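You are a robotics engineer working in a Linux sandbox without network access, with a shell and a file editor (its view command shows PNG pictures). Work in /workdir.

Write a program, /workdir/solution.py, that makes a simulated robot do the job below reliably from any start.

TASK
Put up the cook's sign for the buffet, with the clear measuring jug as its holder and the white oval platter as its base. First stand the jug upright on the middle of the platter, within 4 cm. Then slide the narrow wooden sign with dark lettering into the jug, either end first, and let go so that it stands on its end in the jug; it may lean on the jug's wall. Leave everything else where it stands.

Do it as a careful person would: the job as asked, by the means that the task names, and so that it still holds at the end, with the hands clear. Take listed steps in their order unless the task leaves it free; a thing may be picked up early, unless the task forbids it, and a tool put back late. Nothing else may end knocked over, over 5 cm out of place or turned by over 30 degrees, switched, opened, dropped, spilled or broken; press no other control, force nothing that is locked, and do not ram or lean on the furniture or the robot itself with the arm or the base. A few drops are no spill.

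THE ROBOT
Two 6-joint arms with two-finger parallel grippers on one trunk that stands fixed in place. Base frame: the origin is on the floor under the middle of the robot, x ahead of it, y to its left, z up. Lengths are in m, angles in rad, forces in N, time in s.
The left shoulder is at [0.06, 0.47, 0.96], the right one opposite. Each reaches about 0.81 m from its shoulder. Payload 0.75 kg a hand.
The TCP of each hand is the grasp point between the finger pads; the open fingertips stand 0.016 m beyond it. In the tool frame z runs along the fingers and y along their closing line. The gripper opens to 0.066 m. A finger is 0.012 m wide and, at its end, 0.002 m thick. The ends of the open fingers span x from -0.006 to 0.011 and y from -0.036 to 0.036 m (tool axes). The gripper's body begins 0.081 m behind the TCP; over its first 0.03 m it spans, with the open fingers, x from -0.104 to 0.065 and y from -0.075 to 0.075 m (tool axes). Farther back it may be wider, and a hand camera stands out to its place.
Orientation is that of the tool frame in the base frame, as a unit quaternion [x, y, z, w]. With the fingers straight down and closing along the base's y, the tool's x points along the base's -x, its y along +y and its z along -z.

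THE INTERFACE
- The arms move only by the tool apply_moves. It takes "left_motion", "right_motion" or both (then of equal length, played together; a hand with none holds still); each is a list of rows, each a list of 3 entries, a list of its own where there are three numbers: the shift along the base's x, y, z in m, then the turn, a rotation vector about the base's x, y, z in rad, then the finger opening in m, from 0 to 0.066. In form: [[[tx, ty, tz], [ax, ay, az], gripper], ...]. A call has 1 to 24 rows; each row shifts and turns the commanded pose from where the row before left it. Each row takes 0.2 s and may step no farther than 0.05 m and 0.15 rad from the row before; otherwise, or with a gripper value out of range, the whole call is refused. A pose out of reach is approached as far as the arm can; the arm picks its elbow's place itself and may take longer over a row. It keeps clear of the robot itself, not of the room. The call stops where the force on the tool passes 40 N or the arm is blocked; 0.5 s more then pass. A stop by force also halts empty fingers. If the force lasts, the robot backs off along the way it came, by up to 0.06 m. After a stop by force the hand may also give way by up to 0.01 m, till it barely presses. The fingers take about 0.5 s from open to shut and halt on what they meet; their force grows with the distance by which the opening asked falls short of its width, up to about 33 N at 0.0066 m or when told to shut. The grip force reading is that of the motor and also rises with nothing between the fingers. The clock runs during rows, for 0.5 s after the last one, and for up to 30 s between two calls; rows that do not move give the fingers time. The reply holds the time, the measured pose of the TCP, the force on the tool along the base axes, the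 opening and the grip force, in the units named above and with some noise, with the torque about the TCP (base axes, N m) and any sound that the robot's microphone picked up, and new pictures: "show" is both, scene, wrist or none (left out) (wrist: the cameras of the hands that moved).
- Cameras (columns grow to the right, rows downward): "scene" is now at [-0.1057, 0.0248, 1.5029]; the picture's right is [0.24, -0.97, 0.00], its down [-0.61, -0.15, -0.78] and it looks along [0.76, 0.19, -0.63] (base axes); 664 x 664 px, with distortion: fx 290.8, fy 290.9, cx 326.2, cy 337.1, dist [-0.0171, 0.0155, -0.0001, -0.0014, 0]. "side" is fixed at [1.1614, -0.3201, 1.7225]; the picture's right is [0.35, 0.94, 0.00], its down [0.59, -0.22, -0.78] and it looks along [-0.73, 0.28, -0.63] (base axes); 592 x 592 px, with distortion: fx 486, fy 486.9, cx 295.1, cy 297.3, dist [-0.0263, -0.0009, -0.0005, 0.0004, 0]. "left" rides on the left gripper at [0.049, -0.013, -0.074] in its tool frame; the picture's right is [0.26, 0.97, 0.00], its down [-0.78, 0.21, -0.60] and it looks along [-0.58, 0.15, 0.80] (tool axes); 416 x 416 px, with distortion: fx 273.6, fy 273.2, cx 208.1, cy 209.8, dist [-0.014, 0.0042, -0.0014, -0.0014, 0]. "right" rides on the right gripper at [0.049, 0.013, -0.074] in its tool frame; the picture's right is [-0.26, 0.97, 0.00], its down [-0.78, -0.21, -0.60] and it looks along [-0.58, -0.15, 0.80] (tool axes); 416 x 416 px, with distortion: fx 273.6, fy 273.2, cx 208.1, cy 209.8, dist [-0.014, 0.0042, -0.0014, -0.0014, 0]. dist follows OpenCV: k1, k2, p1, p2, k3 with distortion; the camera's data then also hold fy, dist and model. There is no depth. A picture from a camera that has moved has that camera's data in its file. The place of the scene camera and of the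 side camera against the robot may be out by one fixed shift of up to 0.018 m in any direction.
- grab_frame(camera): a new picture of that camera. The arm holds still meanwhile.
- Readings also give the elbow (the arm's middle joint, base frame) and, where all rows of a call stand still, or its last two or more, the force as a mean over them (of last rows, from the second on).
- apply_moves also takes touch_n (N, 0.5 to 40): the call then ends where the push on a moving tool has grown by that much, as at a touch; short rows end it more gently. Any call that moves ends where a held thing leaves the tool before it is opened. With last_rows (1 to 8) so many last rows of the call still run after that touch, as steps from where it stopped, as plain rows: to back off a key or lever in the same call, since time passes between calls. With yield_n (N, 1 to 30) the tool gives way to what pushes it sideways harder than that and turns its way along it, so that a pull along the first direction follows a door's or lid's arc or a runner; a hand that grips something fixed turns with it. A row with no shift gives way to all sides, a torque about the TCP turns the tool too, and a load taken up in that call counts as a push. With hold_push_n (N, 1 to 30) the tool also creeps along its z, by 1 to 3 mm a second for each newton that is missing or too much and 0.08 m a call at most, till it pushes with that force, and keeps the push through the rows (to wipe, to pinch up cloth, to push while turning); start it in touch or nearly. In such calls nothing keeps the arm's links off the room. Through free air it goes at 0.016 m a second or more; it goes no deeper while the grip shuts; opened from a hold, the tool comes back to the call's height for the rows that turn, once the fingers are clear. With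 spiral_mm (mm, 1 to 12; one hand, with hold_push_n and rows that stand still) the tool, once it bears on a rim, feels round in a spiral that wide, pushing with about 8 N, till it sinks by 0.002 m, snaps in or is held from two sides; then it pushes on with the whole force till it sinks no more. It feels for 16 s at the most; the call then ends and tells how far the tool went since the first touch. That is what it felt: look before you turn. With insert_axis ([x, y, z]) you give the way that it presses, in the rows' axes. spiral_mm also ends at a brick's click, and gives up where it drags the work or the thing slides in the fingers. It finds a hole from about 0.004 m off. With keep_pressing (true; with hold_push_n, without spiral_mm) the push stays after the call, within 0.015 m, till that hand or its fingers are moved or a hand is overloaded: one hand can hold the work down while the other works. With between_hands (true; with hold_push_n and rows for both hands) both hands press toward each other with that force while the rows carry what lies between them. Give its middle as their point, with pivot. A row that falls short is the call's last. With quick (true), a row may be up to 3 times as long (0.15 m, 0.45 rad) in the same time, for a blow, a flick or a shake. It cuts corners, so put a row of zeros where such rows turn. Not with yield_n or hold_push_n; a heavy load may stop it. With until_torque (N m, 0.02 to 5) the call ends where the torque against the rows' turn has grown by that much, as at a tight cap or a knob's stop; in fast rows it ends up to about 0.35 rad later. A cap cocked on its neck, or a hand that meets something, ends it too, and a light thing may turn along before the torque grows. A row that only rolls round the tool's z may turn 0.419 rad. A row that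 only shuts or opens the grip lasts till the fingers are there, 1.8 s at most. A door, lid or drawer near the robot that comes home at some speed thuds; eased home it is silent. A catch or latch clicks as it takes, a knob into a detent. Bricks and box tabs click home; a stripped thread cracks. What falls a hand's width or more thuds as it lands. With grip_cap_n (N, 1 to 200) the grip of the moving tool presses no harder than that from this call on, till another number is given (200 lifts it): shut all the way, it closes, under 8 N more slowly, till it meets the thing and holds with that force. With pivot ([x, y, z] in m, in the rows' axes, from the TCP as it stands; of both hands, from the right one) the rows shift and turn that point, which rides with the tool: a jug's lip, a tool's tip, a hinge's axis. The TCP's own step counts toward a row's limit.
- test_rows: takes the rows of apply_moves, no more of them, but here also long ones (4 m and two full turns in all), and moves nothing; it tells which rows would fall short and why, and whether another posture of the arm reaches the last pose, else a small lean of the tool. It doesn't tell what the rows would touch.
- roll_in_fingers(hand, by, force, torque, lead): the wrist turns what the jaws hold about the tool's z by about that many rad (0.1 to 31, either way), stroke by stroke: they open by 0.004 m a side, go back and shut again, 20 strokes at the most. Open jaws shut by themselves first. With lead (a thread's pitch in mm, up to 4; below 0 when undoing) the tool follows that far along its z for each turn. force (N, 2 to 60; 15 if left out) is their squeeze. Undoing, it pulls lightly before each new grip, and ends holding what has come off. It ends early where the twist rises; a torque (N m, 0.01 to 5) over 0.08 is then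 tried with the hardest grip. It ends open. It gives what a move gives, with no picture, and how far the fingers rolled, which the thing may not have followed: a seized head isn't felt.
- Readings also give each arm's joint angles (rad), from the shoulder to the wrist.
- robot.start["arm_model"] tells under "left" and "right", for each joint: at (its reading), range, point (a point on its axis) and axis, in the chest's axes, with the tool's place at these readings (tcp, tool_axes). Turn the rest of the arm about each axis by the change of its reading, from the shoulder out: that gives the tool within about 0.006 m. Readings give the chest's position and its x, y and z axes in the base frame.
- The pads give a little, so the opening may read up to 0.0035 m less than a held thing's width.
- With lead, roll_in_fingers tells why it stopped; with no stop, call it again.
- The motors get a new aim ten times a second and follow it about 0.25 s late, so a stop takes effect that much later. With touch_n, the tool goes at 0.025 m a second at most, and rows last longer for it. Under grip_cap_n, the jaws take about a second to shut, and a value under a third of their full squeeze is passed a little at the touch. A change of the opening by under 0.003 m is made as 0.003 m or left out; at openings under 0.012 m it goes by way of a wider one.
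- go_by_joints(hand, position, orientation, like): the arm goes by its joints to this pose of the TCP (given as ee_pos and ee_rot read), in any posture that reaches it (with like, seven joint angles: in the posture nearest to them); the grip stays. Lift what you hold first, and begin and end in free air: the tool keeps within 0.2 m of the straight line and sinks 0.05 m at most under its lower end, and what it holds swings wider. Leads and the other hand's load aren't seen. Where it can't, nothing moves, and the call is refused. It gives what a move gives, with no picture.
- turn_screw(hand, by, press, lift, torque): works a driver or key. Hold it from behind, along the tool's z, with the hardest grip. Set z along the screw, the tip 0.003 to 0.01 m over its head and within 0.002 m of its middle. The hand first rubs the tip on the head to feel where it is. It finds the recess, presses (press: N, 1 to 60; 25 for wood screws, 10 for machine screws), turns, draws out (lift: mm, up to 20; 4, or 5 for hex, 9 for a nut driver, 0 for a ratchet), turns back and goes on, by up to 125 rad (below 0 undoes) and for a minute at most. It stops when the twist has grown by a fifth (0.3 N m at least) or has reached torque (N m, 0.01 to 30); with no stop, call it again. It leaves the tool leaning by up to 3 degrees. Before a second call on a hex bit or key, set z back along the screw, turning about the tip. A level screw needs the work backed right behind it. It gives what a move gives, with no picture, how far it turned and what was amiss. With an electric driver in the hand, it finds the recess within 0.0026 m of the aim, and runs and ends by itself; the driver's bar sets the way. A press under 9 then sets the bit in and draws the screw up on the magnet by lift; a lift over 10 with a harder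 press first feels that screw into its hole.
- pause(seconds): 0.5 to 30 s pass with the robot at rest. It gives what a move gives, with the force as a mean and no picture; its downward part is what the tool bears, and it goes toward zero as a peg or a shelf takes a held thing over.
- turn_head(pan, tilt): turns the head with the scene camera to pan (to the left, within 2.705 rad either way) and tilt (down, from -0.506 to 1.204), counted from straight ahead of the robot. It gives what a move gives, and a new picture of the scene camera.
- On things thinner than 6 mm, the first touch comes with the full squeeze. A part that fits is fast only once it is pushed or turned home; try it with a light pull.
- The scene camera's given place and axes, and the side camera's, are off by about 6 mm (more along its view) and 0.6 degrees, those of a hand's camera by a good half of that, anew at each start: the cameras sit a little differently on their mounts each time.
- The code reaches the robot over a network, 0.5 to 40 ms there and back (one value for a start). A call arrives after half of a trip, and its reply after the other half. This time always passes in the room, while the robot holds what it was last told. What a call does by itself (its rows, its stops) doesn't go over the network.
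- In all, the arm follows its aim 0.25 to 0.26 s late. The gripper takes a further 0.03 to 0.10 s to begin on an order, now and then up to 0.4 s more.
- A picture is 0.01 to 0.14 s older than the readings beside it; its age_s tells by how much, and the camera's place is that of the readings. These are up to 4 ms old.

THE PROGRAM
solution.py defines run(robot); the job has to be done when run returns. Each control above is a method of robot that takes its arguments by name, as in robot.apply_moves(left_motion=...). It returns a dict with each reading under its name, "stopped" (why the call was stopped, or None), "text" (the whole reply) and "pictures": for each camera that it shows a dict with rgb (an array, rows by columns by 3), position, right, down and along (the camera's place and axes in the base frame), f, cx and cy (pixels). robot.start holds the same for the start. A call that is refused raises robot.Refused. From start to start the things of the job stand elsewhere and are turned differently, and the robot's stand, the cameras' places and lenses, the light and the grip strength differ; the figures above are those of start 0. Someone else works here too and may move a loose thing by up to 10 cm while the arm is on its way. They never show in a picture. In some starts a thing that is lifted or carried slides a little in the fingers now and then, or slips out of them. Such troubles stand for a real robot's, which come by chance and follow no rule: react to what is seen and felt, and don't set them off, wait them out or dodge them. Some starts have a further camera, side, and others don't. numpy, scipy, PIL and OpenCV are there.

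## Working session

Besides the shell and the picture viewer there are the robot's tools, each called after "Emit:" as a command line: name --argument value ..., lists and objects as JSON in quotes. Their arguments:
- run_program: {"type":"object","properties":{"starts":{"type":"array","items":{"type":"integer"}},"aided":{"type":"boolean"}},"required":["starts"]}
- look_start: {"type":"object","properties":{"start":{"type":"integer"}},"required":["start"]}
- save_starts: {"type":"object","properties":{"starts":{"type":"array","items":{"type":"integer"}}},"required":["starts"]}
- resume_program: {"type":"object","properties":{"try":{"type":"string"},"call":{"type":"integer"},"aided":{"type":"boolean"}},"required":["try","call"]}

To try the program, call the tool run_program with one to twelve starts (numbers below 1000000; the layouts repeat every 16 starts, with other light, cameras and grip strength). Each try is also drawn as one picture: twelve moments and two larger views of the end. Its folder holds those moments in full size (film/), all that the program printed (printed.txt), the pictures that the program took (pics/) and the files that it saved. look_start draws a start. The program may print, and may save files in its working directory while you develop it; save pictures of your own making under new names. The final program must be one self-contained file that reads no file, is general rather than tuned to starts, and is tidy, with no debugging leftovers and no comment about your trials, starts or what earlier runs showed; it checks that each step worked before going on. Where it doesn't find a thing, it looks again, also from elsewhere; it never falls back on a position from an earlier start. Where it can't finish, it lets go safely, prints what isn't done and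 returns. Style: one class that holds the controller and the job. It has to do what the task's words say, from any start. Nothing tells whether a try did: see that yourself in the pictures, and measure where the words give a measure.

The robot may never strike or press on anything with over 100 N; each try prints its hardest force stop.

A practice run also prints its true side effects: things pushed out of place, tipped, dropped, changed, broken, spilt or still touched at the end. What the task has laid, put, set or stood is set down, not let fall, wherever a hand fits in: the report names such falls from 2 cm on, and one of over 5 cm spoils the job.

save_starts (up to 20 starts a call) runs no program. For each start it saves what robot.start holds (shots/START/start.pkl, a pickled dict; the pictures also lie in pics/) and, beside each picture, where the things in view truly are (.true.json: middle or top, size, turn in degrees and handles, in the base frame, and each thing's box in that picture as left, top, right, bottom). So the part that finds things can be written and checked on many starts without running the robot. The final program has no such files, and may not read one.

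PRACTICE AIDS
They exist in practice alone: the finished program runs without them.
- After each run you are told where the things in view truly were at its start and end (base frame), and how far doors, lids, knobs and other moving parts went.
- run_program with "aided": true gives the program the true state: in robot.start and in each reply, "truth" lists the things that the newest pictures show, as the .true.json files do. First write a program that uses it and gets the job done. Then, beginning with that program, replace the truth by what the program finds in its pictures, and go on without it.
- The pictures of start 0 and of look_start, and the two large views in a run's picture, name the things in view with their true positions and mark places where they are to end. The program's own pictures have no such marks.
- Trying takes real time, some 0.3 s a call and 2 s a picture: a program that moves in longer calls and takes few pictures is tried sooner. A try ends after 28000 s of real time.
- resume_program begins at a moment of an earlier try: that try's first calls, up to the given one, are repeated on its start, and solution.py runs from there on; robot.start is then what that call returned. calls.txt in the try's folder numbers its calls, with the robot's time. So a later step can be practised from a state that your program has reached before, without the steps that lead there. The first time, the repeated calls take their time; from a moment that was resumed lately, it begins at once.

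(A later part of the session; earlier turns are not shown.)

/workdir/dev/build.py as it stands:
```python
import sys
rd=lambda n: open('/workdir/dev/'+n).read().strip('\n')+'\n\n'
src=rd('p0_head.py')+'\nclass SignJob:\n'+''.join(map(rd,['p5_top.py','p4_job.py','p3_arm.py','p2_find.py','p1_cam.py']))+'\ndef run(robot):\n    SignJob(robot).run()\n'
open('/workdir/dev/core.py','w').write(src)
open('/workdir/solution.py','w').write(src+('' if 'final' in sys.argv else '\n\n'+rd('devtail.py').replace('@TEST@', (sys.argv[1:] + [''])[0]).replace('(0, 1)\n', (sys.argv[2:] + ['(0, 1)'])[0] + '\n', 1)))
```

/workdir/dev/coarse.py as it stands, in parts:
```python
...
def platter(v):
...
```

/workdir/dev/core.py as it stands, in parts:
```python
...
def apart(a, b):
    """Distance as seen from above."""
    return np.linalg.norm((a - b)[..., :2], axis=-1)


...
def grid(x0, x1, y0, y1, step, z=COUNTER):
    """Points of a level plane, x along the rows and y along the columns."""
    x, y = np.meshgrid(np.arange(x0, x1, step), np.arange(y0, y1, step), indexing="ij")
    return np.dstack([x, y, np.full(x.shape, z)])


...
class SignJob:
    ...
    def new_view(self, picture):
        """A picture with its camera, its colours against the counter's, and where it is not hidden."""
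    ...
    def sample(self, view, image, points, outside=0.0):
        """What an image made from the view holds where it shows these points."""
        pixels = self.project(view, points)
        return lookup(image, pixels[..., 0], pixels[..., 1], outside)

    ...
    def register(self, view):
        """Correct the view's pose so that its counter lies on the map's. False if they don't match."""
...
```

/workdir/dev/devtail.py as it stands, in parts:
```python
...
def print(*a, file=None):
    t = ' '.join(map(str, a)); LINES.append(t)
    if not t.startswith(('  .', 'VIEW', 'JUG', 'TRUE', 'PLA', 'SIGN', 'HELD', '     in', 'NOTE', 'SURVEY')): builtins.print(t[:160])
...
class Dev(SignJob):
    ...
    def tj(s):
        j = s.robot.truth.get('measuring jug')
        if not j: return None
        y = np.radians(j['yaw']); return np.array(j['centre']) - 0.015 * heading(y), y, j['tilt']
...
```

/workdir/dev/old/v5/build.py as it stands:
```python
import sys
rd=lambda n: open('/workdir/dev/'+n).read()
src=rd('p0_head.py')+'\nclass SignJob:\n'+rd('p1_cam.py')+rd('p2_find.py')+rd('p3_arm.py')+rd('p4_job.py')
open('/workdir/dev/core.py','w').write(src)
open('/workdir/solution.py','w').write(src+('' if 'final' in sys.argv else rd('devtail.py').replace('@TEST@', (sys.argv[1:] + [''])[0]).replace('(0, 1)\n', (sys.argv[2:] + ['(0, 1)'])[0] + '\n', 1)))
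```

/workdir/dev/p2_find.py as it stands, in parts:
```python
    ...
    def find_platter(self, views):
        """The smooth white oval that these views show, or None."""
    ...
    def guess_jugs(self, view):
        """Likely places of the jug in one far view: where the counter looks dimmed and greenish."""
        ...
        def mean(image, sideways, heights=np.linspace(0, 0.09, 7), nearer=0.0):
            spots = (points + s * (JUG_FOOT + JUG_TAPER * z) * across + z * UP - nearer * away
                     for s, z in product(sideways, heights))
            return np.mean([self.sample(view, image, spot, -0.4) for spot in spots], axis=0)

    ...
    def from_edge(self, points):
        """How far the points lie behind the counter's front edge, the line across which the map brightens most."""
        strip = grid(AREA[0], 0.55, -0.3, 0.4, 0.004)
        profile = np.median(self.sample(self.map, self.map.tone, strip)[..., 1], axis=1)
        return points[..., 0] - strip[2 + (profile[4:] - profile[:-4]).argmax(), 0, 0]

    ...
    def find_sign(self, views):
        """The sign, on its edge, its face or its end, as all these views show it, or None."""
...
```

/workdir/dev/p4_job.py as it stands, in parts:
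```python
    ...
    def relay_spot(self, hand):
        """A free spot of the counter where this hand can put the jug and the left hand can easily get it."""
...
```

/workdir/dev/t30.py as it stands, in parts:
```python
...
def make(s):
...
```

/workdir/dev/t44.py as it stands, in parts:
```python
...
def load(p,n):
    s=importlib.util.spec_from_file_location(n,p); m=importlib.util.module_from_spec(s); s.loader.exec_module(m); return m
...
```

```bash
cd /workdir/dev; nproc; cat > t53.py <<'E'
# first-picture perception on every saved start, against the truth, with the pictures' exposure
from t30 import *
import os
from multiprocessing import Pool
cv2.setNumThreads(1)
def one(s):
    job=make(s); tp,tj,ts=job.platter,job.jug,job.sign; job.platter=job.jug=job.sign=job.sign_home=None
    r=dict(s=s)
    c=job.sample(job.map,job.map.rgb,grid(0.42,0.7,-0.3,0.4,0.004)).reshape(-1,3)
    r['bright']=np.median(c); r['clip']=(c.min(1)>=250).mean(); m=np.median(c,axis=0); r['cast']=np.ptp(np.log(m))
    for h in ('left','right'):
        im=job.now['pictures'][h]['rgb'][:200].reshape(-1,3); r[h]=(im.min(1)>=250).mean(); r[h+'b']=np.percentile(im,80)
    job.platter=job.find_platter([job.scene])
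    r['platter']=(apart(job.platter.at,tp.at),job.platter.score) if job.platter else None
    job.platter=job.platter or tp
    g=job.find_sign([job.scene]); r['sign']=(apart(g.at,ts.at),g.score) if g else None
    d=[apart(x,tj.at) for x in job.guess_jugs(job.scene)]; r['jug']=next((i for i,x in enumerate(d) if x<0.1),None)
    r['edge']=-job.from_edge(np.zeros(3))
    job.platter,job.jug,job.sign,job.sign_home=tp,tj,ts,ts
    r['relay']=[job.relay_spot(h) for h in ('left','right')]
    for h in ('left','right'):
        v=job.new_view(job.now['pictures'][h]); r['reg'+h]=job.register(v)
    return r
if __name__=='__main__':
    ss=sorted(int(s) for s in os.listdir('/workdir/shots'))
    R=Pool(os.cpu_count()).map(one,ss); pickle.dump(R,open('/tmp/t53.pkl','wb'))
E
OMP_NUM_THREADS=1 OPENBLAS_NUM_THREADS=1 timeout 570 python3 t53.py; cat > t54.py <<'E'
import pickle,numpy as np
R=pickle.load(open('/tmp/t53.pkl','rb')); print(len(R))
f=lambda r:f"{r['s']}(L{r['s']%16}) b{r['bright']:.0f} clip{r['clip']:.2f} cast{r['cast']:.2f} L{r['left']:.2f}/{r['leftb']:.0f} R{r['right']:.2f}/{r['rightb']:.0f} plat{r['platter'] and np.round(r['platter'],3)} sign{r['sign'] and np.round(r['sign'],3)} jug{r['jug']} e{r['edge']:.3f} reg{int(r['regleft'])}{int(r['regright'])}"
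for name,key in (('clip',lambda r:-r['clip']),('dark',lambda r:r['bright']),('cast',lambda r:-r['cast']),('left clip',lambda r:-r['left']),('left dark',lambda r:r['leftb'])):
    print(name); [print('  ',f(r)) for r in sorted(R,key=key)[:6]]
print('bad'); 
for r in R:
    med=np.median([x['edge'] for x in R if x['s']%16==r['s']%16])
    if not r['platter'] or r['platter'][0]>0.035 or not r['sign'] or r['sign'][0]>0.035 or r['jug'] is None or abs(r['edge']-med)>0.025: print('  ',f(r))
print('jug rank',np.bincount([4 if r['jug'] is None else r['jug'] for r in R]),'reg',np.mean([r['regleft'] for r in R]),np.mean([r['regright'] for r in R]))
E
python3 t54.py
```

```text
2
258
clip
   40010(L10) b253 clip0.55 cast0.01 L0.07/246 R0.00/163 plat[0.014 0.709] sign[0.008 0.892] jug2 e0.344 reg11
   299(L11) b241 clip0.41 cast0.06 L0.00/211 R0.00/196 plat[0.008 0.857] sign[0.005 0.96 ] jug0 e0.232 reg11
   350(L14) b243 clip0.40 cast0.06 L0.00/202 R0.00/211 plat[0.018 0.831] sign[0.014 0.956] jug0 e0.284 reg11
   11(L11) b238 clip0.39 cast0.02 L0.02/225 R0.00/220 plat[0.009 0.818] sign[0.012 0.94 ] jug0 e0.228 reg11
   251(L11) b233 clip0.39 cast0.07 L0.00/205 R0.00/205 plat[0.023 0.868] sign[0.016 0.968] jug0 e0.248 reg11
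   27(L11) b228 clip0.38 cast0.04 L0.00/227 R0.00/190 plat[0.011 0.859] sign[0.006 0.953] jug0 e0.240 reg11
dark
   357(L5) b162 clip0.00 cast0.03 L0.00/209 R0.00/200 plat[0.007 0.684] sign[0.011 0.95 ] jug0 e0.292 reg11
   209(L1) b173 clip0.00 cast0.13 L0.00/180 R0.00/136 plat[0.016 0.842] sign[0.01  0.947] jug0 e0.344 reg11
   57(L9) b174 clip0.00 cast0.10 L0.07/236 R0.00/197 plat[0.013 0.833] sign[0.005 0.956] jug0 e0.288 reg11
   215(L7) b174 clip0.00 cast0.27 L0.00/165 R0.00/193 plat[0.009 0.799] sign[0.008 0.957] jug0 e0.344 reg11
   204(L12) b178 clip0.00 cast0.08 L0.00/186 R0.09/207 plat[0.003 0.73 ] sign[0.006 0.965] jug0 e0.328 reg11
   264(L8) b180 clip0.00 cast0.05 L0.07/230 R0.00/170 plat[0.006 0.719] sign[0.01  0.959] jug0 e0.348 reg11
cast
   215(L7) b174 clip0.00 cast0.27 L0.00/165 R0.00/193 plat[0.009 0.799] sign[0.008 0.957] jug0 e0.344 reg11
   254(L14) b219 clip0.00 cast0.21 L0.00/214 R0.01/220 plat[0.014 0.801] sign[0.015 0.957] jug0 e0.276 reg11
   25(L9) b209 clip0.06 cast0.19 L0.12/246 R0.01/222 plat[0.03  0.862] sign[0.02  0.952] jug0 e0.292 reg11
   40008(L8) b218 clip0.04 cast0.17 L0.07/231 R0.09/201 plat[0.011 0.842] sign[0.009 0.968] jug0 e0.336 reg11
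   214(L6) b200 clip0.00 cast0.17 L0.02/203 R0.00/143 plat[0.003 0.807] sign[0.004 0.927] jug0 e0.328 reg11
   240(L0) b203 clip0.03 cast0.16 L0.00/216 R0.07/184 plat[0.011 0.725] sign[0.007 0.948] jug0 e0.336 reg11
left clip
   258(L2) b186 clip0.00 cast0.07 L0.45/255 R0.00/195 plat[0.004 0.839] sign[0.007 0.947] jug0 e0.224 reg11
   73(L9) b188 clip0.00 cast0.01 L0.25/254 R0.00/211 plat[0.015 0.794] sign[0.007 0.955] jug0 e0.296 reg11
   64(L0) b199 clip0.01 cast0.08 L0.22/253 R0.00/182 plat[0.016 0.679] sign[0.007 0.951] jug0 e0.336 reg11
   265(L9) b191 clip0.00 cast0.05 L0.22/254 R0.23/254 plat[0.006 0.744] sign[0.008 0.943] jug0 e0.284 reg11
   203(L11) b218 clip0.12 cast0.08 L0.15/250 R0.00/210 plat[0.022 0.866] sign[0.018 0.964] jug0 e0.240 reg11
   28(L12) b196 clip0.00 cast0.09 L0.13/244 R0.04/206 plat[0.026 0.838] sign[0.016 0.963] jug0 e0.348 reg11
left dark
   275(L3) b198 clip0.00 cast0.06 L0.00/139 R0.03/154 plat[0.019 0.797] sign[0.02  0.951] jug0 e0.368 reg11
   355(L3) b223 clip0.18 cast0.06 L0.00/141 R0.07/154 plat[0.011 0.785] sign[0.009 0.943] jug0 e0.380 reg11
   243(L3) b205 clip0.11 cast0.08 L0.00/144 R0.00/135 plat[0.025 0.653] sign[0.019 0.927] jug0 e0.380 reg11
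   67(L3) b197 clip0.00 cast0.04 L0.00/147 R0.00/136 plat[0.032 0.828] sign[0.023 0.933] jug0 e0.384 reg11
   211(L3) b191 clip0.00 cast0.09 L0.00/147 R0.04/158 plat[0.016 0.829] sign[0.008 0.936] jug0 e0.392 reg11
   40003(L3) b204 clip0.05 cast0.11 L0.00/148 R0.00/126 plat[0.025 0.808] sign[0.02  0.949] jug0 e0.408 reg11
bad
   303(L15) b191 clip0.00 cast0.03 L0.02/224 R0.02/222 plat[0.02 0.75] sign[0.016 0.971] jug0 e0.216 reg11
jug rank [257   0   1] reg 1.0 1.0
```

```bash
cd /workdir/dev; python3 build.py final; awk 'length>120' ../solution.py; python3 -m pyflakes ../solution.py 2>&1 | head; md5sum ../solution.py; diff old/v10/final.py ../solution.py; mkdir -p old/v11; cp p*.py build.py old/v11/; cp ../solution.py old/v11/final.py
```

```text
python3.13: No module named pyflakes
edb5d18e4bb91feb9387141c6a334fac  ../solution.py
366a367
>         cost[self.from_edge(points) < JUG_FOOT + 0.015] = np.inf
579c580,581
<             if self.gap(self.sign_points(pushed.at, pushed.R), ["counter", "platter", "sign"]) < -0.005:
---
>             jammed = self.gap(self.sign_points(pushed.at, pushed.R), ["counter", "platter", "sign"]) < -0.005
>             if jammed or self.from_edge(pushed.at) < 0.04:
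1115a1118,1123
> 
>     def from_edge(self, points):
>         """How far the points lie behind the counter's front edge, the line across which the map brightens most."""
>         strip = grid(AREA[0], 0.55, -0.3, 0.4, 0.004)
>         profile = np.median(self.sample(self.map, self.map.tone, strip)[..., 1], axis=1)
>         return points[..., 0] - strip[2 + (profile[4:] - profile[:-4]).argmax(), 0, 0]
```

Emit:
run_program --starts '[40010,299,350,357,215,258,265,275]'

```text
start 40010: the program ran to its end; ended at 402 s after 264 calls; force stops 1, the hardest at 40 N; side effects: none; picture: runs/057_start40010/film.png
truly, at the start (base frame, m): measuring jug middle [0.422, -0.227, 0.982], turned -121.0 degrees; serving platter middle [0.639, 0.208, 0.924], turned -91.0 degrees; wooden sign middle [0.475, 0.119, 0.932], turned 84.0 degrees; dial middle [0.67, -0.51, 0.958], turned to 0.0 degrees (shut 0.0, open 355.0); kitchen timer middle [0.67, -0.51, 0.927], turned -105.0 degrees
truly, at the end (base frame, m): measuring jug middle [0.631, 0.191, 0.989], turned -87.0 degrees; serving platter middle [0.639, 0.208, 0.924], turned -91.0 degrees; wooden sign middle [0.633, 0.202, 1.005], turned -104.0 degrees; dial middle [0.67, -0.51, 0.958], turned to 0.0 degrees (shut 0.0, open 355.0); kitchen timer middle [0.67, -0.51, 0.927], turned -105.0 degrees
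truly, parts that move: dial turns from 0 (shut) to 355 (open) degrees: 0 at the start, 0 to 0 on the way, 0 at the end; pan unit drawer slides from 0 (shut) to 495 (open) mm: 0 at the start, 0 to 0 on the way, 0 at the end; top linen unit drawer slides from 0 (shut) to 495 (open) mm: 0 at the start, 0 to 0 on the way, 0 at the end; second linen unit drawer slides from 0 (shut) to 495 (open) mm: 0 at the start, 0 to 0 on the way, 0 at the end; heat dial turns from 0 (shut) to 220 (open) degrees: 40 at the start, 40 to 40 on the way, 40 at the end; tongs lock ring slides from 0 (shut) to 13 (open) mm: -0 at the start, -0 to -0 on the way, -0 at the end
Trouble: the jug has slid in the fingers
Trouble: stopped in row 2 (left hand): the force on the tool passed its limit at 40 N (the readings are from after the stop); the commanded pose is now the measured one
Trouble: the sign slipped out of the left hand
Done.

start 299: the program ran to its end; ended at 158 s after 104 calls; force stops 0; side effects: none; picture: runs/057_start299/film.png
truly, at the start (base frame, m): measuring jug middle [0.488, -0.233, 0.982], turned -117.0 degrees; serving platter middle [0.513, 0.105, 0.924], turned -80.0 degrees; wooden sign middle [0.268, 0.156, 0.932], turned -84.0 degrees; dial middle [0.57, -0.61, 0.958], turned to 0.0 degrees (shut 0.0, open 355.0); sauce bowl middle [0.59, -0.4, 0.933], turned -90.0 degrees; kitchen timer middle [0.57, -0.61, 0.927], turned -105.0 degrees; green tomato slice middle [0.6, 0.559, 0.92], turned 98.0 degrees; green tomato slice middle [0.593, 0.644, 0.92], turned 145.0 degrees; sauce spoon middle [0.61, -0.5, 0.919], turned 3.0 degrees; top linen unit drawer middle [0.505, -0.334, 0.78], slid to 0.0 (shut 0.0, open 0.495)
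truly, at the end (base frame, m): measuring jug middle [0.519, 0.094, 0.989], turned -67.0 degrees; serving platter middle [0.513, 0.105, 0.924], turned -80.0 degrees; wooden sign middle [0.516, 0.109, 1.005], turned 123.0 degrees; dial middle [0.57, -0.61, 0.958], turned to 0.0 degrees (shut 0.0, open 355.0); sauce bowl middle [0.59, -0.4, 0.933], turned -90.0 degrees; kitchen timer middle [0.57, -0.61, 0.927], turned -105.0 degrees; green tomato slice middle [0.6, 0.559, 0.92], turned 98.0 degrees; green tomato slice middle [0.593, 0.644, 0.92], turned 145.0 degrees; sauce spoon middle [0.61, -0.5, 0.919], turned 3.0 degrees
truly, parts that move: dial turns from 0 (shut) to 355 (open) degrees: 0 at the start, 0 to 0 on the way, 0 at the end; top linen unit drawer slides from 0 (shut) to 495 (open) mm: 0 at the start, 0 to 0 on the way, 0 at the end; ketchup bottle flip lid turns from 0 (shut) to 150 (open) degrees: -0 at the start, -0 to -0 on the way, -0 at the end; tongs lock ring slides from 0 (shut) to 13 (open) mm: -0 at the start, -0 to -0 on the way, -0 at the end; second linen unit drawer slides from 0 (shut) to 495 (open) mm: 0 at the start, 0 to 0 on the way, 0 at the end; heat dial turns from 0 (shut) to 220 (open) degrees: 40 at the start, 40 to 40 on the way, 40 at the end; pan unit drawer slides from 0 (shut) to 495 (open) mm: 0 at the start, 0 to 0 on the way, 0 at the end
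Done.

start 350: the program ran to its end; ended at 289 s after 201 calls; force stops 0; side effects: none; picture: runs/057_start350/film.png
truly, at the start (base frame, m): measuring jug middle [0.458, -0.131, 0.982], turned -175.0 degrees; serving platter middle [0.57, 0.17, 0.924], turned -90.0 degrees; wooden sign middle [0.373, 0.195, 0.932], turned -104.0 degrees; dial middle [0.62, -0.56, 0.958], turned to 0.0 degrees (shut 0.0, open 355.0); kitchen timer middle [0.62, -0.56, 0.927], turned -105.0 degrees; sauce bowl middle [0.64, -0.35, 0.933], turned -90.0 degrees; green tomato slice middle [0.65, 0.609, 0.92], turned 98.0 degrees
truly, at the end (base frame, m): measuring jug middle [0.57, 0.16, 0.989], turned -93.0 degrees; serving platter middle [0.57, 0.17, 0.924], turned -90.0 degrees; wooden sign middle [0.572, 0.176, 1.005], turned 93.0 degrees; dial middle [0.62, -0.56, 0.958], turned to 0.0 degrees (shut 0.0, open 355.0); kitchen timer middle [0.62, -0.56, 0.927], turned -105.0 degrees; sauce bowl middle [0.64, -0.35, 0.933], turned -90.0 degrees; green tomato slice middle [0.65, 0.609, 0.92], turned 98.0 degrees
truly, parts that move: dial turns from 0 (shut) to 355 (open) degrees: 0 at the start, 0 to 0 on the way, 0 at the end; top linen unit drawer slides from 0 (shut) to 495 (open) mm: 0 at the start, 0 to 0 on the way, 0 at the end; ketchup bottle flip lid turns from 0 (shut) to 150 (open) degrees: -0 at the start, -0 to -0 on the way, -0 at the end; tongs lock ring slides from 0 (shut) to 13 (open) mm: -0 at the start, -0 to -0 on the way, -0 at the end; second linen unit drawer slides from 0 (shut) to 495 (open) mm: 0 at the start, 0 to 0 on the way, 0 at the end; pan unit drawer slides from 0 (shut) to 495 (open) mm: 0 at the start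, 0 to 0 on the way, 0 at the end; heat dial turns from 0 (shut) to 220 (open) degrees: 40 at the start, 40 to 40 on the way, 40 at the end
Trouble: the jug is no longer where it was
Trouble: the jug has slid in the fingers
Done.

start 357: the program ran to its end; ended at 208 s after 141 calls; force stops 0; side effects: none; picture: runs/057_start357/film.png
truly, at the start (base frame, m): measuring jug middle [0.406, -0.117, 0.982], turned -117.0 degrees; serving platter middle [0.578, 0.336, 0.924], turned 97.0 degrees; wooden sign middle [0.358, 0.196, 0.932], turned -62.0 degrees; dial middle [0.62, -0.46, 0.958], turned to 0.0 degrees (shut 0.0, open 355.0); kitchen timer middle [0.62, -0.46, 0.927], turned -105.0 degrees
truly, at the end (base frame, m): measuring jug middle [0.581, 0.319, 0.989], turned -67.0 degrees; serving platter middle [0.578, 0.336, 0.924], turned 97.0 degrees; wooden sign middle [0.574, 0.332, 1.005], turned 107.0 degrees; dial middle [0.62, -0.46, 0.958], turned to 0.0 degrees (shut 0.0, open 355.0); kitchen timer middle [0.62, -0.46, 0.927], turned -105.0 degrees
truly, parts that move: dial turns from 0 (shut) to 355 (open) degrees: 0 at the start, 0 to 0 on the way, 0 at the end; top linen unit drawer slides from 0 (shut) to 495 (open) mm: 0 at the start, 0 to 0 on the way, 0 at the end; tongs lock ring slides from 0 (shut) to 13 (open) mm: -0 at the start, -0 to -0 on the way, -0 at the end; second linen unit drawer slides from 0 (shut) to 495 (open) mm: 0 at the start, 0 to 0 on the way, 0 at the end; pan unit drawer slides from 0 (shut) to 495 (open) mm: 0 at the start, 0 to 0 on the way, 0 at the end; heat dial turns from 0 (shut) to 220 (open) degrees: 40 at the start, 40 to 40 on the way, 40 at the end
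Done.

start 215: the program ran to its end; ended at 187 s after 135 calls; force stops 0; side effects: none; picture: runs/057_start215/film.png
truly, at the start (base frame, m): measuring jug middle [0.574, 0.002, 0.982], turned 42.0 degrees; serving platter middle [0.604, 0.323, 0.924], turned 81.0 degrees; wooden sign middle [0.381, 0.374, 0.932], turned 81.0 degrees; dial middle [0.67, -0.41, 0.958], turned to 0.0 degrees (shut 0.0, open 355.0); kitchen timer middle [0.67, -0.41, 0.927], turned -105.0 degrees
truly, at the end (base frame, m): measuring jug middle [0.608, 0.325, 0.989], turned 108.0 degrees; serving platter middle [0.604, 0.323, 0.924], turned 81.0 degrees; wooden sign middle [0.608, 0.309, 1.005], turned 126.0 degrees; dial middle [0.67, -0.41, 0.958], turned to 0.0 degrees (shut 0.0, open 355.0); kitchen timer middle [0.67, -0.41, 0.927], turned -105.0 degrees
truly, parts that move: dial turns from 0 (shut) to 355 (open) degrees: 0 at the start, 0 to 0 on the way, 0 at the end; ketchup bottle flip lid turns from 0 (shut) to 150 (open) degrees: -0 at the start, -0 to -0 on the way, -0 at the end; top linen unit drawer slides from 0 (shut) to 495 (open) mm: 0 at the start, 0 to 0 on the way, 0 at the end; tongs lock ring slides from 0 (shut) to 13 (open) mm: -0 at the start, -0 to -0 on the way, -0 at the end; pan unit drawer slides from 0 (shut) to 495 (open) mm: 0 at the start, 0 to 0 on the way, 0 at the end; heat dial turns from 0 (shut) to 220 (open) degrees: 40 at the start, 40 to 40 on the way, 40 at the end
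Trouble: the jug is no longer where it was
Done.

start 258: the program ran to its end; ended at 280 s after 197 calls; force stops 0; side effects: none; picture: runs/057_start258/film.png
truly, at the start (base frame, m): measuring jug middle [0.535, -0.098, 0.982], turned -111.0 degrees; serving platter middle [0.52, 0.22, 0.924], turned -90.0 degrees; wooden sign middle [0.294, 0.249, 0.932], turned -118.0 degrees; dial middle [0.57, -0.51, 0.958], turned to 0.0 degrees (shut 0.0, open 355.0); kitchen timer middle [0.57, -0.51, 0.927], turned -105.0 degrees; sauce bowl middle [0.59, -0.3, 0.933], turned -90.0 degrees; sauce spoon middle [0.61, -0.4, 0.919], turned 3.0 degrees; green tomato slice middle [0.6, 0.659, 0.92], turned 98.0 degrees; pan unit drawer middle [0.506, 0.37, 0.786], slid to 0.0 (shut 0.0, open 0.495)
truly, at the end (base frame, m): measuring jug middle [0.52, 0.208, 0.989], turned -79.0 degrees; serving platter middle [0.52, 0.22, 0.924], turned -90.0 degrees; wooden sign middle [0.516, 0.223, 1.005], turned 96.0 degrees; dial middle [0.57, -0.51, 0.958], turned to 0.0 degrees (shut 0.0, open 355.0); kitchen timer middle [0.57, -0.51, 0.927], turned -105.0 degrees; sauce bowl middle [0.59, -0.3, 0.933], turned -90.0 degrees; sauce spoon middle [0.61, -0.4, 0.919], turned 3.0 degrees; green tomato slice middle [0.6, 0.659, 0.92], turned 98.0 degrees; pan unit drawer middle [0.506, 0.37, 0.786], slid to 0.0 (shut 0.0, open 0.495)
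truly, parts that move: dial turns from 0 (shut) to 355 (open) degrees: 0 at the start, 0 to 0 on the way, 0 at the end; pan unit drawer slides from 0 (shut) to 495 (open) mm: 0 at the start, 0 to 0 on the way, 0 at the end; ketchup bottle flip lid turns from 0 (shut) to 150 (open) degrees: -0 at the start, -0 to -0 on the way, -0 at the end; top linen unit drawer slides from 0 (shut) to 495 (open) mm: 0 at the start, 0 to 0 on the way, 0 at the end; tongs lock ring slides from 0 (shut) to 13 (open) mm: -0 at the start, -0 to -0 on the way, -0 at the end; heat dial turns from 0 (shut) to 220 (open) degrees: 40 at the start, 40 to 40 on the way, 40 at the end; second linen unit drawer slides from 0 (shut) to 495 (open) mm: 0 at the start, 0 to 0 on the way, 0 at the end
Trouble: the jug has slid in the fingers
Trouble: the jug has slid in the fingers
Done.

start 265: the program ran to its end; ended at 195 s after 143 calls; force stops 0; side effects: none; picture: runs/057_start265/film.png
truly, at the start (base frame, m): measuring jug middle [0.423, -0.077, 0.982], turned 123.0 degrees; serving platter middle [0.546, 0.401, 0.924], turned 95.0 degrees; wooden sign middle [0.36, 0.297, 0.932], turned 101.0 degrees; dial middle [0.62, -0.36, 0.958], turned to 0.0 degrees (shut 0.0, open 355.0); kitchen timer middle [0.62, -0.36, 0.927], turned -105.0 degrees
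truly, at the end (base frame, m): measuring jug middle [0.545, 0.4, 0.989], turned 121.0 degrees; serving platter middle [0.546, 0.401, 0.924], turned 95.0 degrees; wooden sign middle [0.552, 0.385, 1.005], turned 131.0 degrees; dial middle [0.62, -0.36, 0.958], turned to 0.0 degrees (shut 0.0, open 355.0); kitchen timer middle [0.62, -0.36, 0.927], turned -105.0 degrees
truly, parts that move: dial turns from 0 (shut) to 355 (open) degrees: 0 at the start, 0 to 0 on the way, 0 at the end; top linen unit drawer slides from 0 (shut) to 495 (open) mm: 0 at the start, 0 to 0 on the way, 0 at the end; ketchup bottle flip lid turns from 0 (shut) to 150 (open) degrees: -0 at the start, -0 to -0 on the way, -0 at the end; second linen unit drawer slides from 0 (shut) to 495 (open) mm: 0 at the start, 0 to 0 on the way, 0 at the end; tongs lock ring slides from 0 (shut) to 13 (open) mm: -0 at the start, -0 to -0 on the way, -0 at the end; pan unit drawer slides from 0 (shut) to 495 (open) mm: 0 at the start, 0 to 0 on the way, 0 at the end; heat dial turns from 0 (shut) to 220 (open) degrees: 40 at the start, 40 to 40 on the way, 40 at the end
Trouble: the jug has slid in the fingers
Done.

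start 275: the program ran to its end; ended at 208 s after 151 calls; force stops 0; side effects: none; picture: runs/057_start275/film.png
truly, at the start (base frame, m): measuring jug middle [0.47, -0.159, 0.982], turned -131.0 degrees; serving platter middle [0.68, 0.285, 0.924], turned -86.0 degrees; wooden sign middle [0.448, 0.137, 0.932], turned 93.0 degrees
truly, at the end (base frame, m): measuring jug middle [0.667, 0.274, 0.989], turned -67.0 degrees; serving platter middle [0.68, 0.285, 0.924], turned -86.0 degrees; wooden sign middle [0.666, 0.287, 1.005], turned -51.0 degrees
truly, parts that move: dial turns from 0 (shut) to 355 (open) degrees: 0 at the start, 0 to 0 on the way, 0 at the end; top linen unit drawer slides from 0 (shut) to 495 (open) mm: 0 at the start, 0 to 0 on the way, 0 at the end; tongs lock ring slides from 0 (shut) to 13 (open) mm: -0 at the start, -0 to -0 on the way, -0 at the end; pan unit drawer slides from 0 (shut) to 495 (open) mm: 0 at the start, 0 to 0 on the way, 0 at the end; heat dial turns from 0 (shut) to 220 (open) degrees: 40 at the start, 40 to 40 on the way, 40 at the end
Done.
```

```bash
cd /workdir; sed -n 150,225p runs/057_start40010/calls.txt | cut -c1-170; ls runs/057_start40010/pics | grep png | tr '\n' ' '
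```

```text
150 222.3 s grab_frame
151 222.4 s grab_frame
152 223.3 s apply_moves
153 224.2 s apply_moves
154 225.2 s apply_moves
155 226.0 s apply_moves
156 226.0 s grab_frame
157 226.1 s grab_frame
158 227.5 s apply_moves
159 229.2 s apply_moves
160 231.8 s apply_moves
161 234.3 s apply_moves
162 236.6 s apply_moves
163 237.9 s apply_moves
164 239.2 s apply_moves
165 240.9 s go_by_joints
166 242.6 s go_by_joints
167 244.9 s apply_moves
168 244.9 s grab_frame
169 247.5 s go_by_joints
170 249.3 s go_by_joints
171 249.3 s grab_frame
172 250.8 s go_by_joints
173 250.8 s grab_frame
174 254.4 s go_by_joints
175 256.2 s go_by_joints
176 258.0 s go_by_joints
177 259.1 s go_by_joints
178 259.2 s grab_frame
179 260.9 s apply_moves
180 261.6 s apply_moves
181 261.6 s grab_frame
182 263.2 s apply_moves
183 263.9 s apply_moves
184 265.6 s apply_moves
185 267.0 s apply_moves
186 268.3 s apply_moves
187 269.3 s apply_moves
188 269.3 s grab_frame
189 269.4 s grab_frame
190 270.5 s apply_moves
191 273.0 s apply_moves
192 275.4 s apply_moves
193 277.5 s apply_moves
194 279.2 s go_by_joints
195 280.8 s go_by_joints
196 282.8 s apply_moves
197 282.8 s grab_frame
198 285.4 s go_by_joints
199 287.1 s go_by_joints
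200 287.1 s grab_frame
201 288.7 s go_by_joints
202 288.7 s grab_frame
203 291.7 s go_by_joints
204 291.7 s grab_frame
205 295.7 s go_by_joints
206 296.8 s go_by_joints
207 298.3 s apply_moves
208 298.4 s grab_frame
209 303.0 s apply_moves
210 303.0 s grab_frame
211 310.3 s apply_moves
212 311.8 s apply_moves
213 314.7 s apply_moves
214 314.7 s grab_frame
215 314.8 s grab_frame
216 316.8 s apply_moves
217 318.5 s apply_moves
218 319.8 s apply_moves
219 321.6 s go_by_joints
220 323.9 s apply_moves
221 323.9 s grab_frame
222 326.6 s go_by_joints
223 328.3 s go_by_joints
224 328.3 s grab_frame
225 329.9 s go_by_joints
000_left.png 000_right.png 000_scene.png 000_side.png 001_scene.png 005_left.png 007_left.png 009_left.png 012_left.png 016_left.png 018_left.png 020_left.png 023_left.png 029_right.png 031_right.png 037_right.png 040_scene.png 046_scene.png 047_right.png 058_scene.png 061_left.png 064_left.png 071_left.png 075_scene.png 081_scene.png 082_left.png 092_scene.png 095_left.png 098_left.png 100_left.png 102_left.png 107_left.png 113_left.png 119_left.png 121_scene.png 126_scene.png 127_left.png 140_scene.png 143_left.png 145_left.png 147_left.png 150_left.png 154_left.png 160_left.png 166_left.png 168_scene.png 175_scene.png 176_left.png 181_scene.png 182_left.png 194_scene.png 197_left.png 199_left.png 205_left.png 208_scene.png 215_scene.png 216_left.png 224_scene.png 227_left.png 229_left.png 231_left.png 236_left.png 238_left.png 243_scene.png 244_left.png 250_scene.png 253_left.png 255_left.png 257_left.png 260_left.png 263_left.png 267_scene.png 268_left.png 272_scene.png 273_left.png 275_scene.png 276_left.png 277_scene.png 287_scene.png 290_left.png 292_left.png 
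```

View /workdir/runs/057_start40010/film.png

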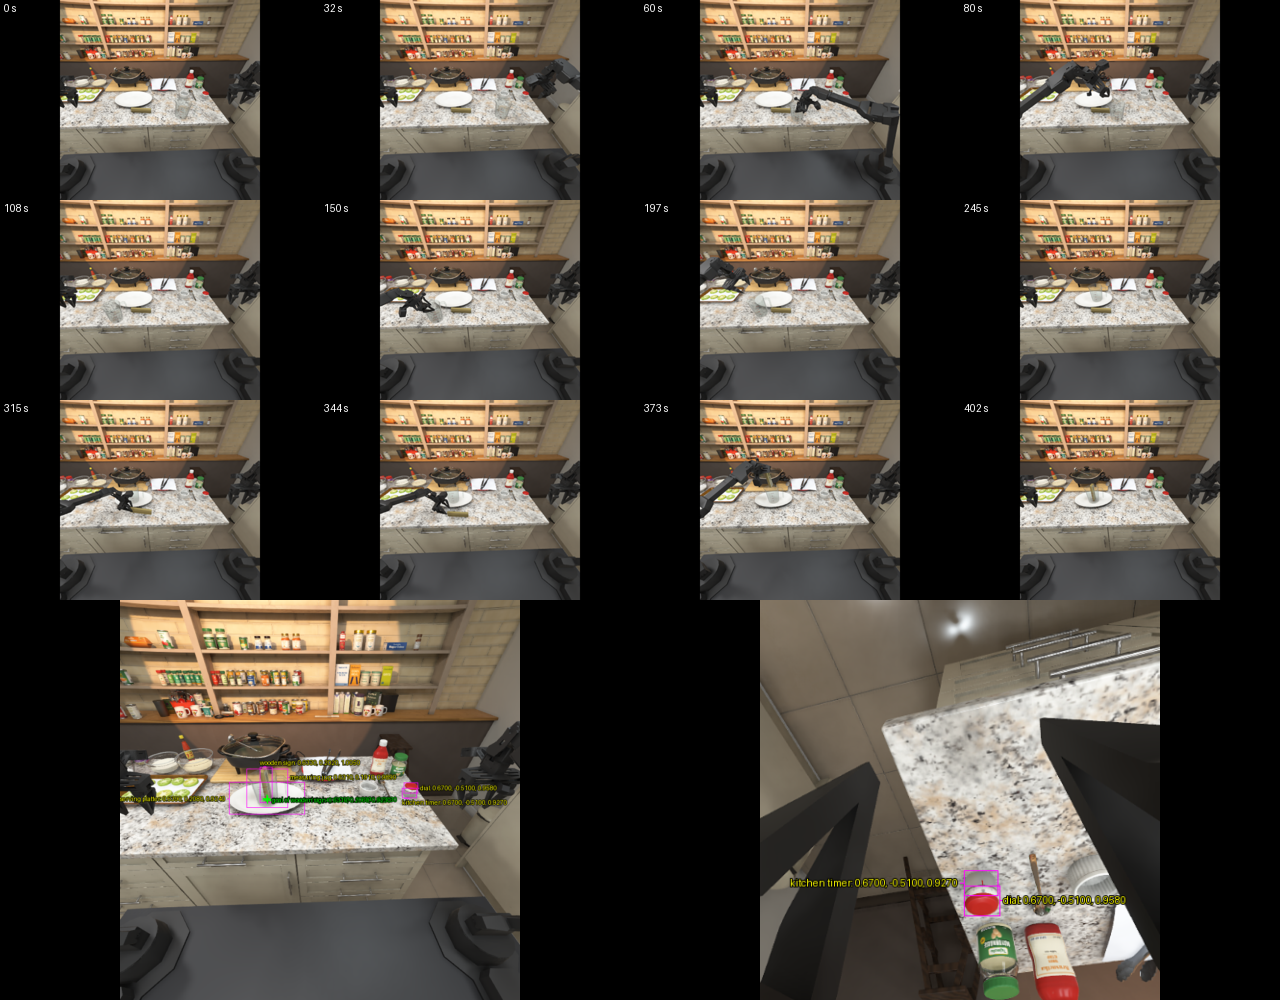

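```bash
cd /workdir; sed -n 78,152p runs/057_start40010/calls.txt | cut -c1-170 | awk '{printf "%s %s %s | ", $1,$2,substr($4,1,5)}'; echo; grep -i stop runs/057_start40010/calls.txt; cd dev; cat > mont.py <<'E'
import sys,cv2,numpy as np
run=sys.argv[1]; ims=[]
for n in sys.argv[2:]:
    im=cv2.imread(f'/workdir/runs/{run}/pics/{n}.png')
    if 'scene' in n: im=im[170:420,60:410]; im=cv2.resize(im,(420,300),interpolation=cv2.INTER_CUBIC)
    else: im=cv2.copyMakeBorder(cv2.resize(im,(300,300),interpolation=cv2.INTER_AREA),0,0,60,60,0)
    cv2.putText(im,n,(3,14),0,0.5,(0,0,255),1); ims.append(im)
while len(ims)%3: ims.append(ims[0]*0)
cv2.imwrite('/workdir/dev/m.png',np.vstack([np.hstack(ims[i:i+3]) for i in range(0,len(ims),3)]))
E
python3 mont.py 057_start40010 119_left 121_scene 126_scene 127_left 140_scene 143_left 145_left 147_left 150_left 154_left 160_left 166_left
```

```text
78 114.0 go_by | 79 114.0 grab_ | 80 115.5 go_by | 81 115.5 grab_ | 82 117.6 go_by | 83 117.6 grab_ | 84 120.9 go_by | 85 120.9 grab_ | 86 124.6 go_by | 87 126.5 go_by | 88 128.3 go_by | 89 128.3 grab_ | 90 132.5 go_by | 91 134.1 go_by | 92 135.7 go_by | 93 137.3 go_by | 94 137.3 grab_ | 95 143.4 go_by | 96 145.2 go_by | 97 147.0 go_by | 98 148.2 go_by | 99 148.2 grab_ | 100 150.0 apply | 101 150.0 grab_ | 102 151.8 apply | 103 153.6 apply | 104 154.7 apply | 105 155.6 apply | 106 155.6 grab_ | 107 155.7 grab_ | 108 157.3 apply | 109 159.0 apply | 110 161.5 apply | 111 164.0 apply | 112 166.4 apply | 113 167.7 apply | 114 169.0 apply | 115 170.6 go_by | 116 172.3 go_by | 117 174.2 apply | 118 174.2 grab_ | 119 176.9 go_by | 120 178.6 go_by | 121 178.6 grab_ | 122 180.2 go_by | 123 180.2 grab_ | 124 182.3 go_by | 125 182.3 grab_ | 126 185.4 go_by | 127 185.5 grab_ | 128 189.1 go_by | 129 190.9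 go_by | 130 192.8 go_by | 131 192.8 grab_ | 132 196.7 go_by | 133 198.4 go_by | 134 200.0 go_by | 135 201.6 go_by | 136 201.6 grab_ | 137 207.3 go_by | 138 209.0 go_by | 139 210.8 go_by | 140 211.9 go_by | 141 211.9 grab_ | 142 213.7 apply | 143 213.7 grab_ | 144 215.5 apply | 145 217.2 apply | 146 219.3 apply | 147 220.3 apply | 148 221.4 apply | 149 222.3 apply | 150 222.3 grab_ | 151 222.4 grab_ | 152 223.3 apply | 
```

View /workdir/dev/m.png

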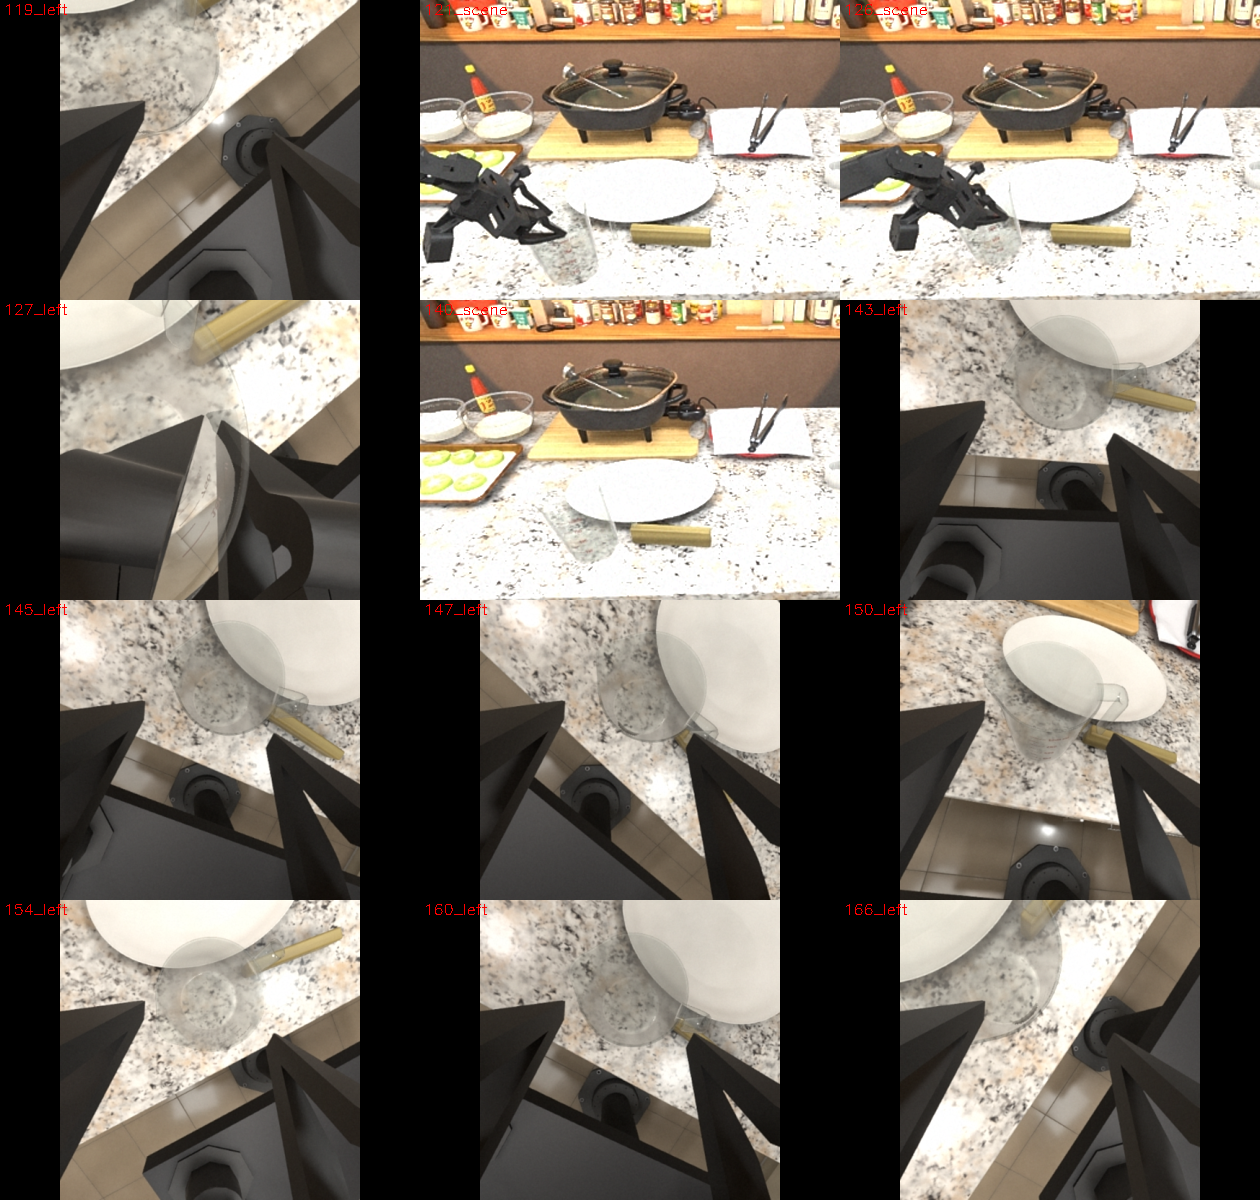

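```bash
cd /workdir/dev; python3 mont.py 057_start40010 168_scene 175_scene 176_left 181_scene 182_left 194_scene 197_left 208_scene 215_scene 216_left 243_scene 250_scene; for n in 176_left 182_left 216_left; do python3 -c "
import json; d=json.load(open('/workdir/runs/057_start40010/pics/$n.json')); print('$n',[round(x,3) for x in d['position']],[round(x,2) for x in d['along']])"; done
```

```text
176_left [0.533, 0.232, 1.202] [-0.18, -0.06, -0.98]
182_left [0.61, 0.188, 1.178] [-0.18, -0.07, -0.98]
216_left [0.608, 0.194, 1.149] [-0.05, -0.22, -0.97]
```

View /workdir/dev/m.png

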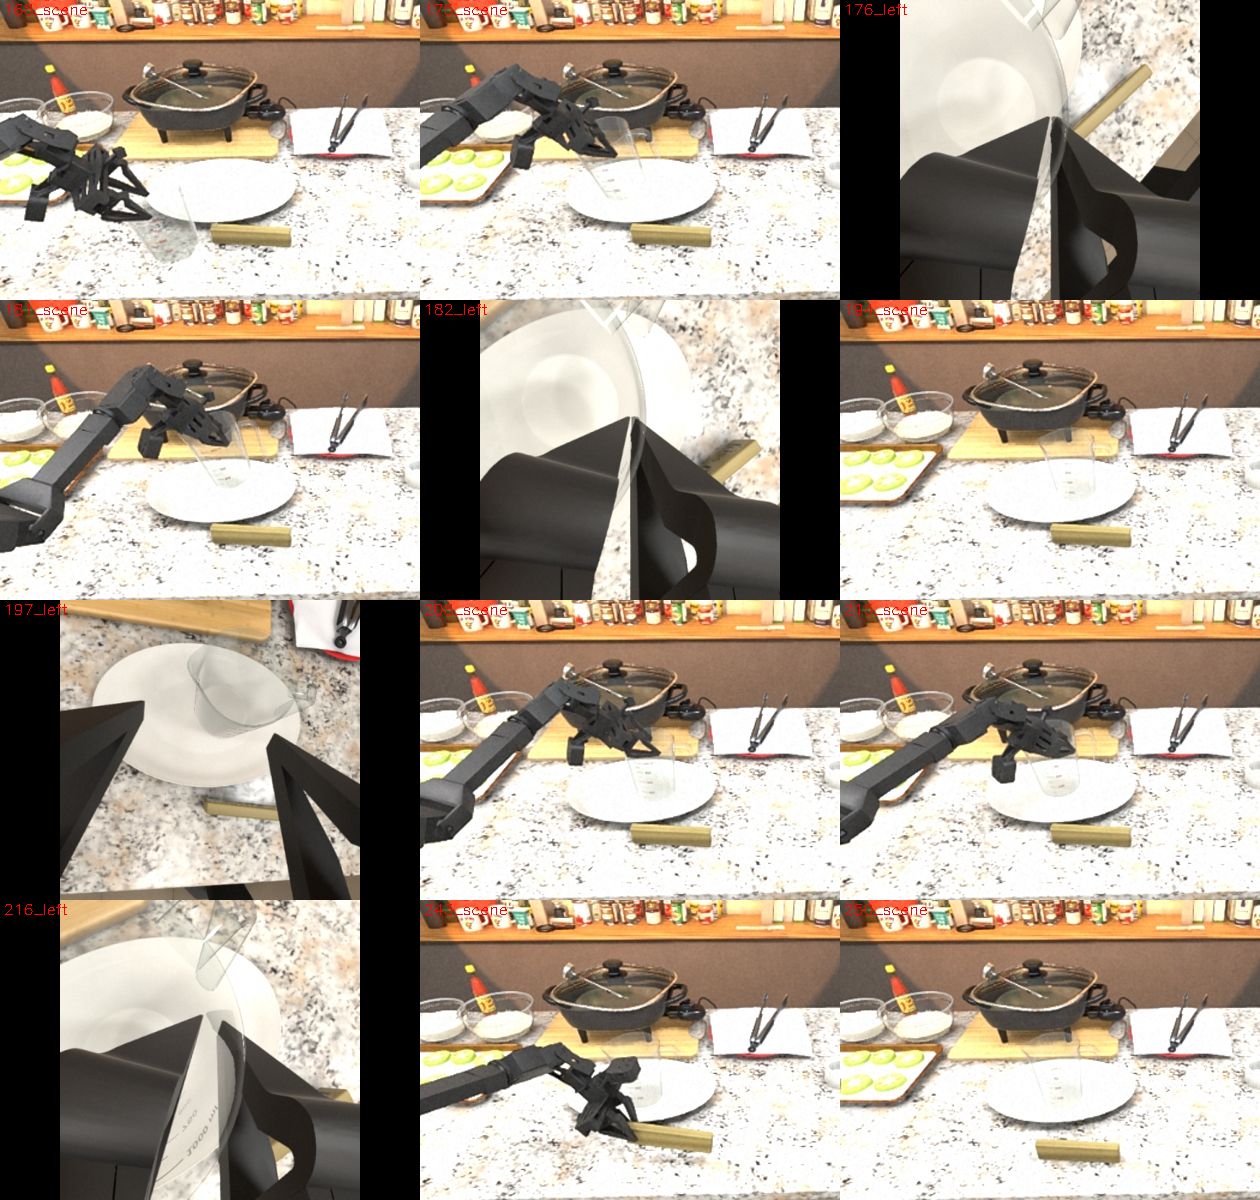

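```bash
cd /workdir; cat > solution.py <<'E'
def run(robot):
    s = robot.start
    for k in ("time", "left_ee_pos", "left_contact_force", "left_ft_torque", "left_opening", "left_joint angles", "stopped"):
        print(k, s.get(k))
    r = robot.pause(seconds=1)
    print("pause", r["left_ee_pos"], r["left_contact_force"])
    for dz in (-0.004, -0.004, -0.004, -0.004):
        r = robot.apply_moves(left_motion=[[[0, 0, dz], [0, 0, 0], 0.0]])
        print(dz, r["left_ee_pos"], r["left_contact_force"], r["left_opening"], r["left_joint angles"], r["stopped"])
        if r["stopped"]:
            break
E
```

```text
(no output)
```

Emit:
resume_program --try "057_start40010" --call 155 --aided true

```text
start 40010: the program ran to its end; ended at 230 s after 5 calls; force stops 0; side effects: measuring jug is still touched; picture: runs/058_start40010/film.png
truly, at the start (base frame, m): measuring jug middle [0.422, -0.227, 0.982], turned -121.0 degrees; serving platter middle [0.639, 0.208, 0.924], turned -91.0 degrees; wooden sign middle [0.475, 0.119, 0.932], turned 84.0 degrees; dial middle [0.67, -0.51, 0.958], turned to 0.0 degrees (shut 0.0, open 355.0); kitchen timer middle [0.67, -0.51, 0.927], turned -105.0 degrees
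truly, at the end (base frame, m): measuring jug middle [0.651, 0.179, 1.008], turned -87.0 degrees; serving platter middle [0.639, 0.208, 0.924], turned -91.0 degrees; wooden sign middle [0.475, 0.119, 0.932], turned 84.0 degrees; pan unit drawer middle [0.606, 0.37, 0.786], slid to 0.0 (shut 0.0, open 0.495); tongs lock ring middle [0.823, -0.074, 0.929], slid to -0.0 (shut 0.0, open 0.013); heat dial middle [0.956, 0.114, 1.003], turned to 40.0 degrees (shut 0.0, open 220.0); heat control middle [0.965, 0.146, 0.98], turned -90.0 degrees; glass lid middle [0.97, 0.313, 1.093], turned -109.0 degrees; electric skillet middle [0.968, 0.319, 0.992], turned -90.0 degrees; bamboo board middle [0.945, 0.307, 0.919], turned -90.0 degrees; dial middle [0.67, -0.51, 0.958], turned to 0.0 degrees (shut 0.0, open 355.0); plate middle [0.922, -0.088, 0.92], turned -90.0 degrees; kitchen timer middle [0.67, -0.51, 0.927], turned -105.0 degrees
truly, parts that move: dial turns from 0 (shut) to 355 (open) degrees: 0 at the start, 0 to 0 on the way, 0 at the end; pan unit drawer slides from 0 (shut) to 495 (open) mm: 0 at the start, 0 to 0 on the way, 0 at the end; top linen unit drawer slides from 0 (shut) to 495 (open) mm: 0 at the start, 0 to 0 on the way, 0 at the end; second linen unit drawer slides from 0 (shut) to 495 (open) mm: 0 at the start, 0 to 0 on the way, 0 at the end; heat dial turns from 0 (shut) to 220 (open) degrees: 40 at the start, 40 to 40 on the way, 40 at the end; tongs lock ring slides from 0 (shut) to 13 (open) mm: -0 at the start, -0 to -0 on the way, -0 at the end
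time 226.0
left_ee_pos [0.5962, 0.1774, 1.0887]
left_contact_force [-30.1, 13.2, -16.1]
left_ft_torque [-0.23, -0.13, 0.01]
left_opening 0.0027
left_joint angles [0.396, 0.684, 0.0, 0.545, 0.326, 1.429, 2.621]
stopped None
pause [0.5964, 0.1776, 1.0887] [-20.2, 9.1, -10.8]
-0.004 [0.5971, 0.1768, 1.0843] [14.2, -5.1, 8.2] 0.0027 [0.396, 0.679, 0.0, 0.567, 0.325, 1.412, 2.621] None
-0.004 [0.5985, 0.1767, 1.0801] [15.4, -4.9, 8.0] 0.0027 [0.396, 0.679, 0.0, 0.585, 0.325, 1.398, 2.616] None
-0.004 [0.5987, 0.177, 1.0662] [24.6, -10.0, 8.9] 0.0027 [0.396, 0.674, 0.0, 0.635, 0.325, 1.368, 2.606] None
-0.004 [0.5994, 0.1765, 1.0624] [25.9, -9.5, 9.5] 0.0027 [0.396, 0.672, 0.0, 0.651, 0.325, 1.356, 2.602] None
```

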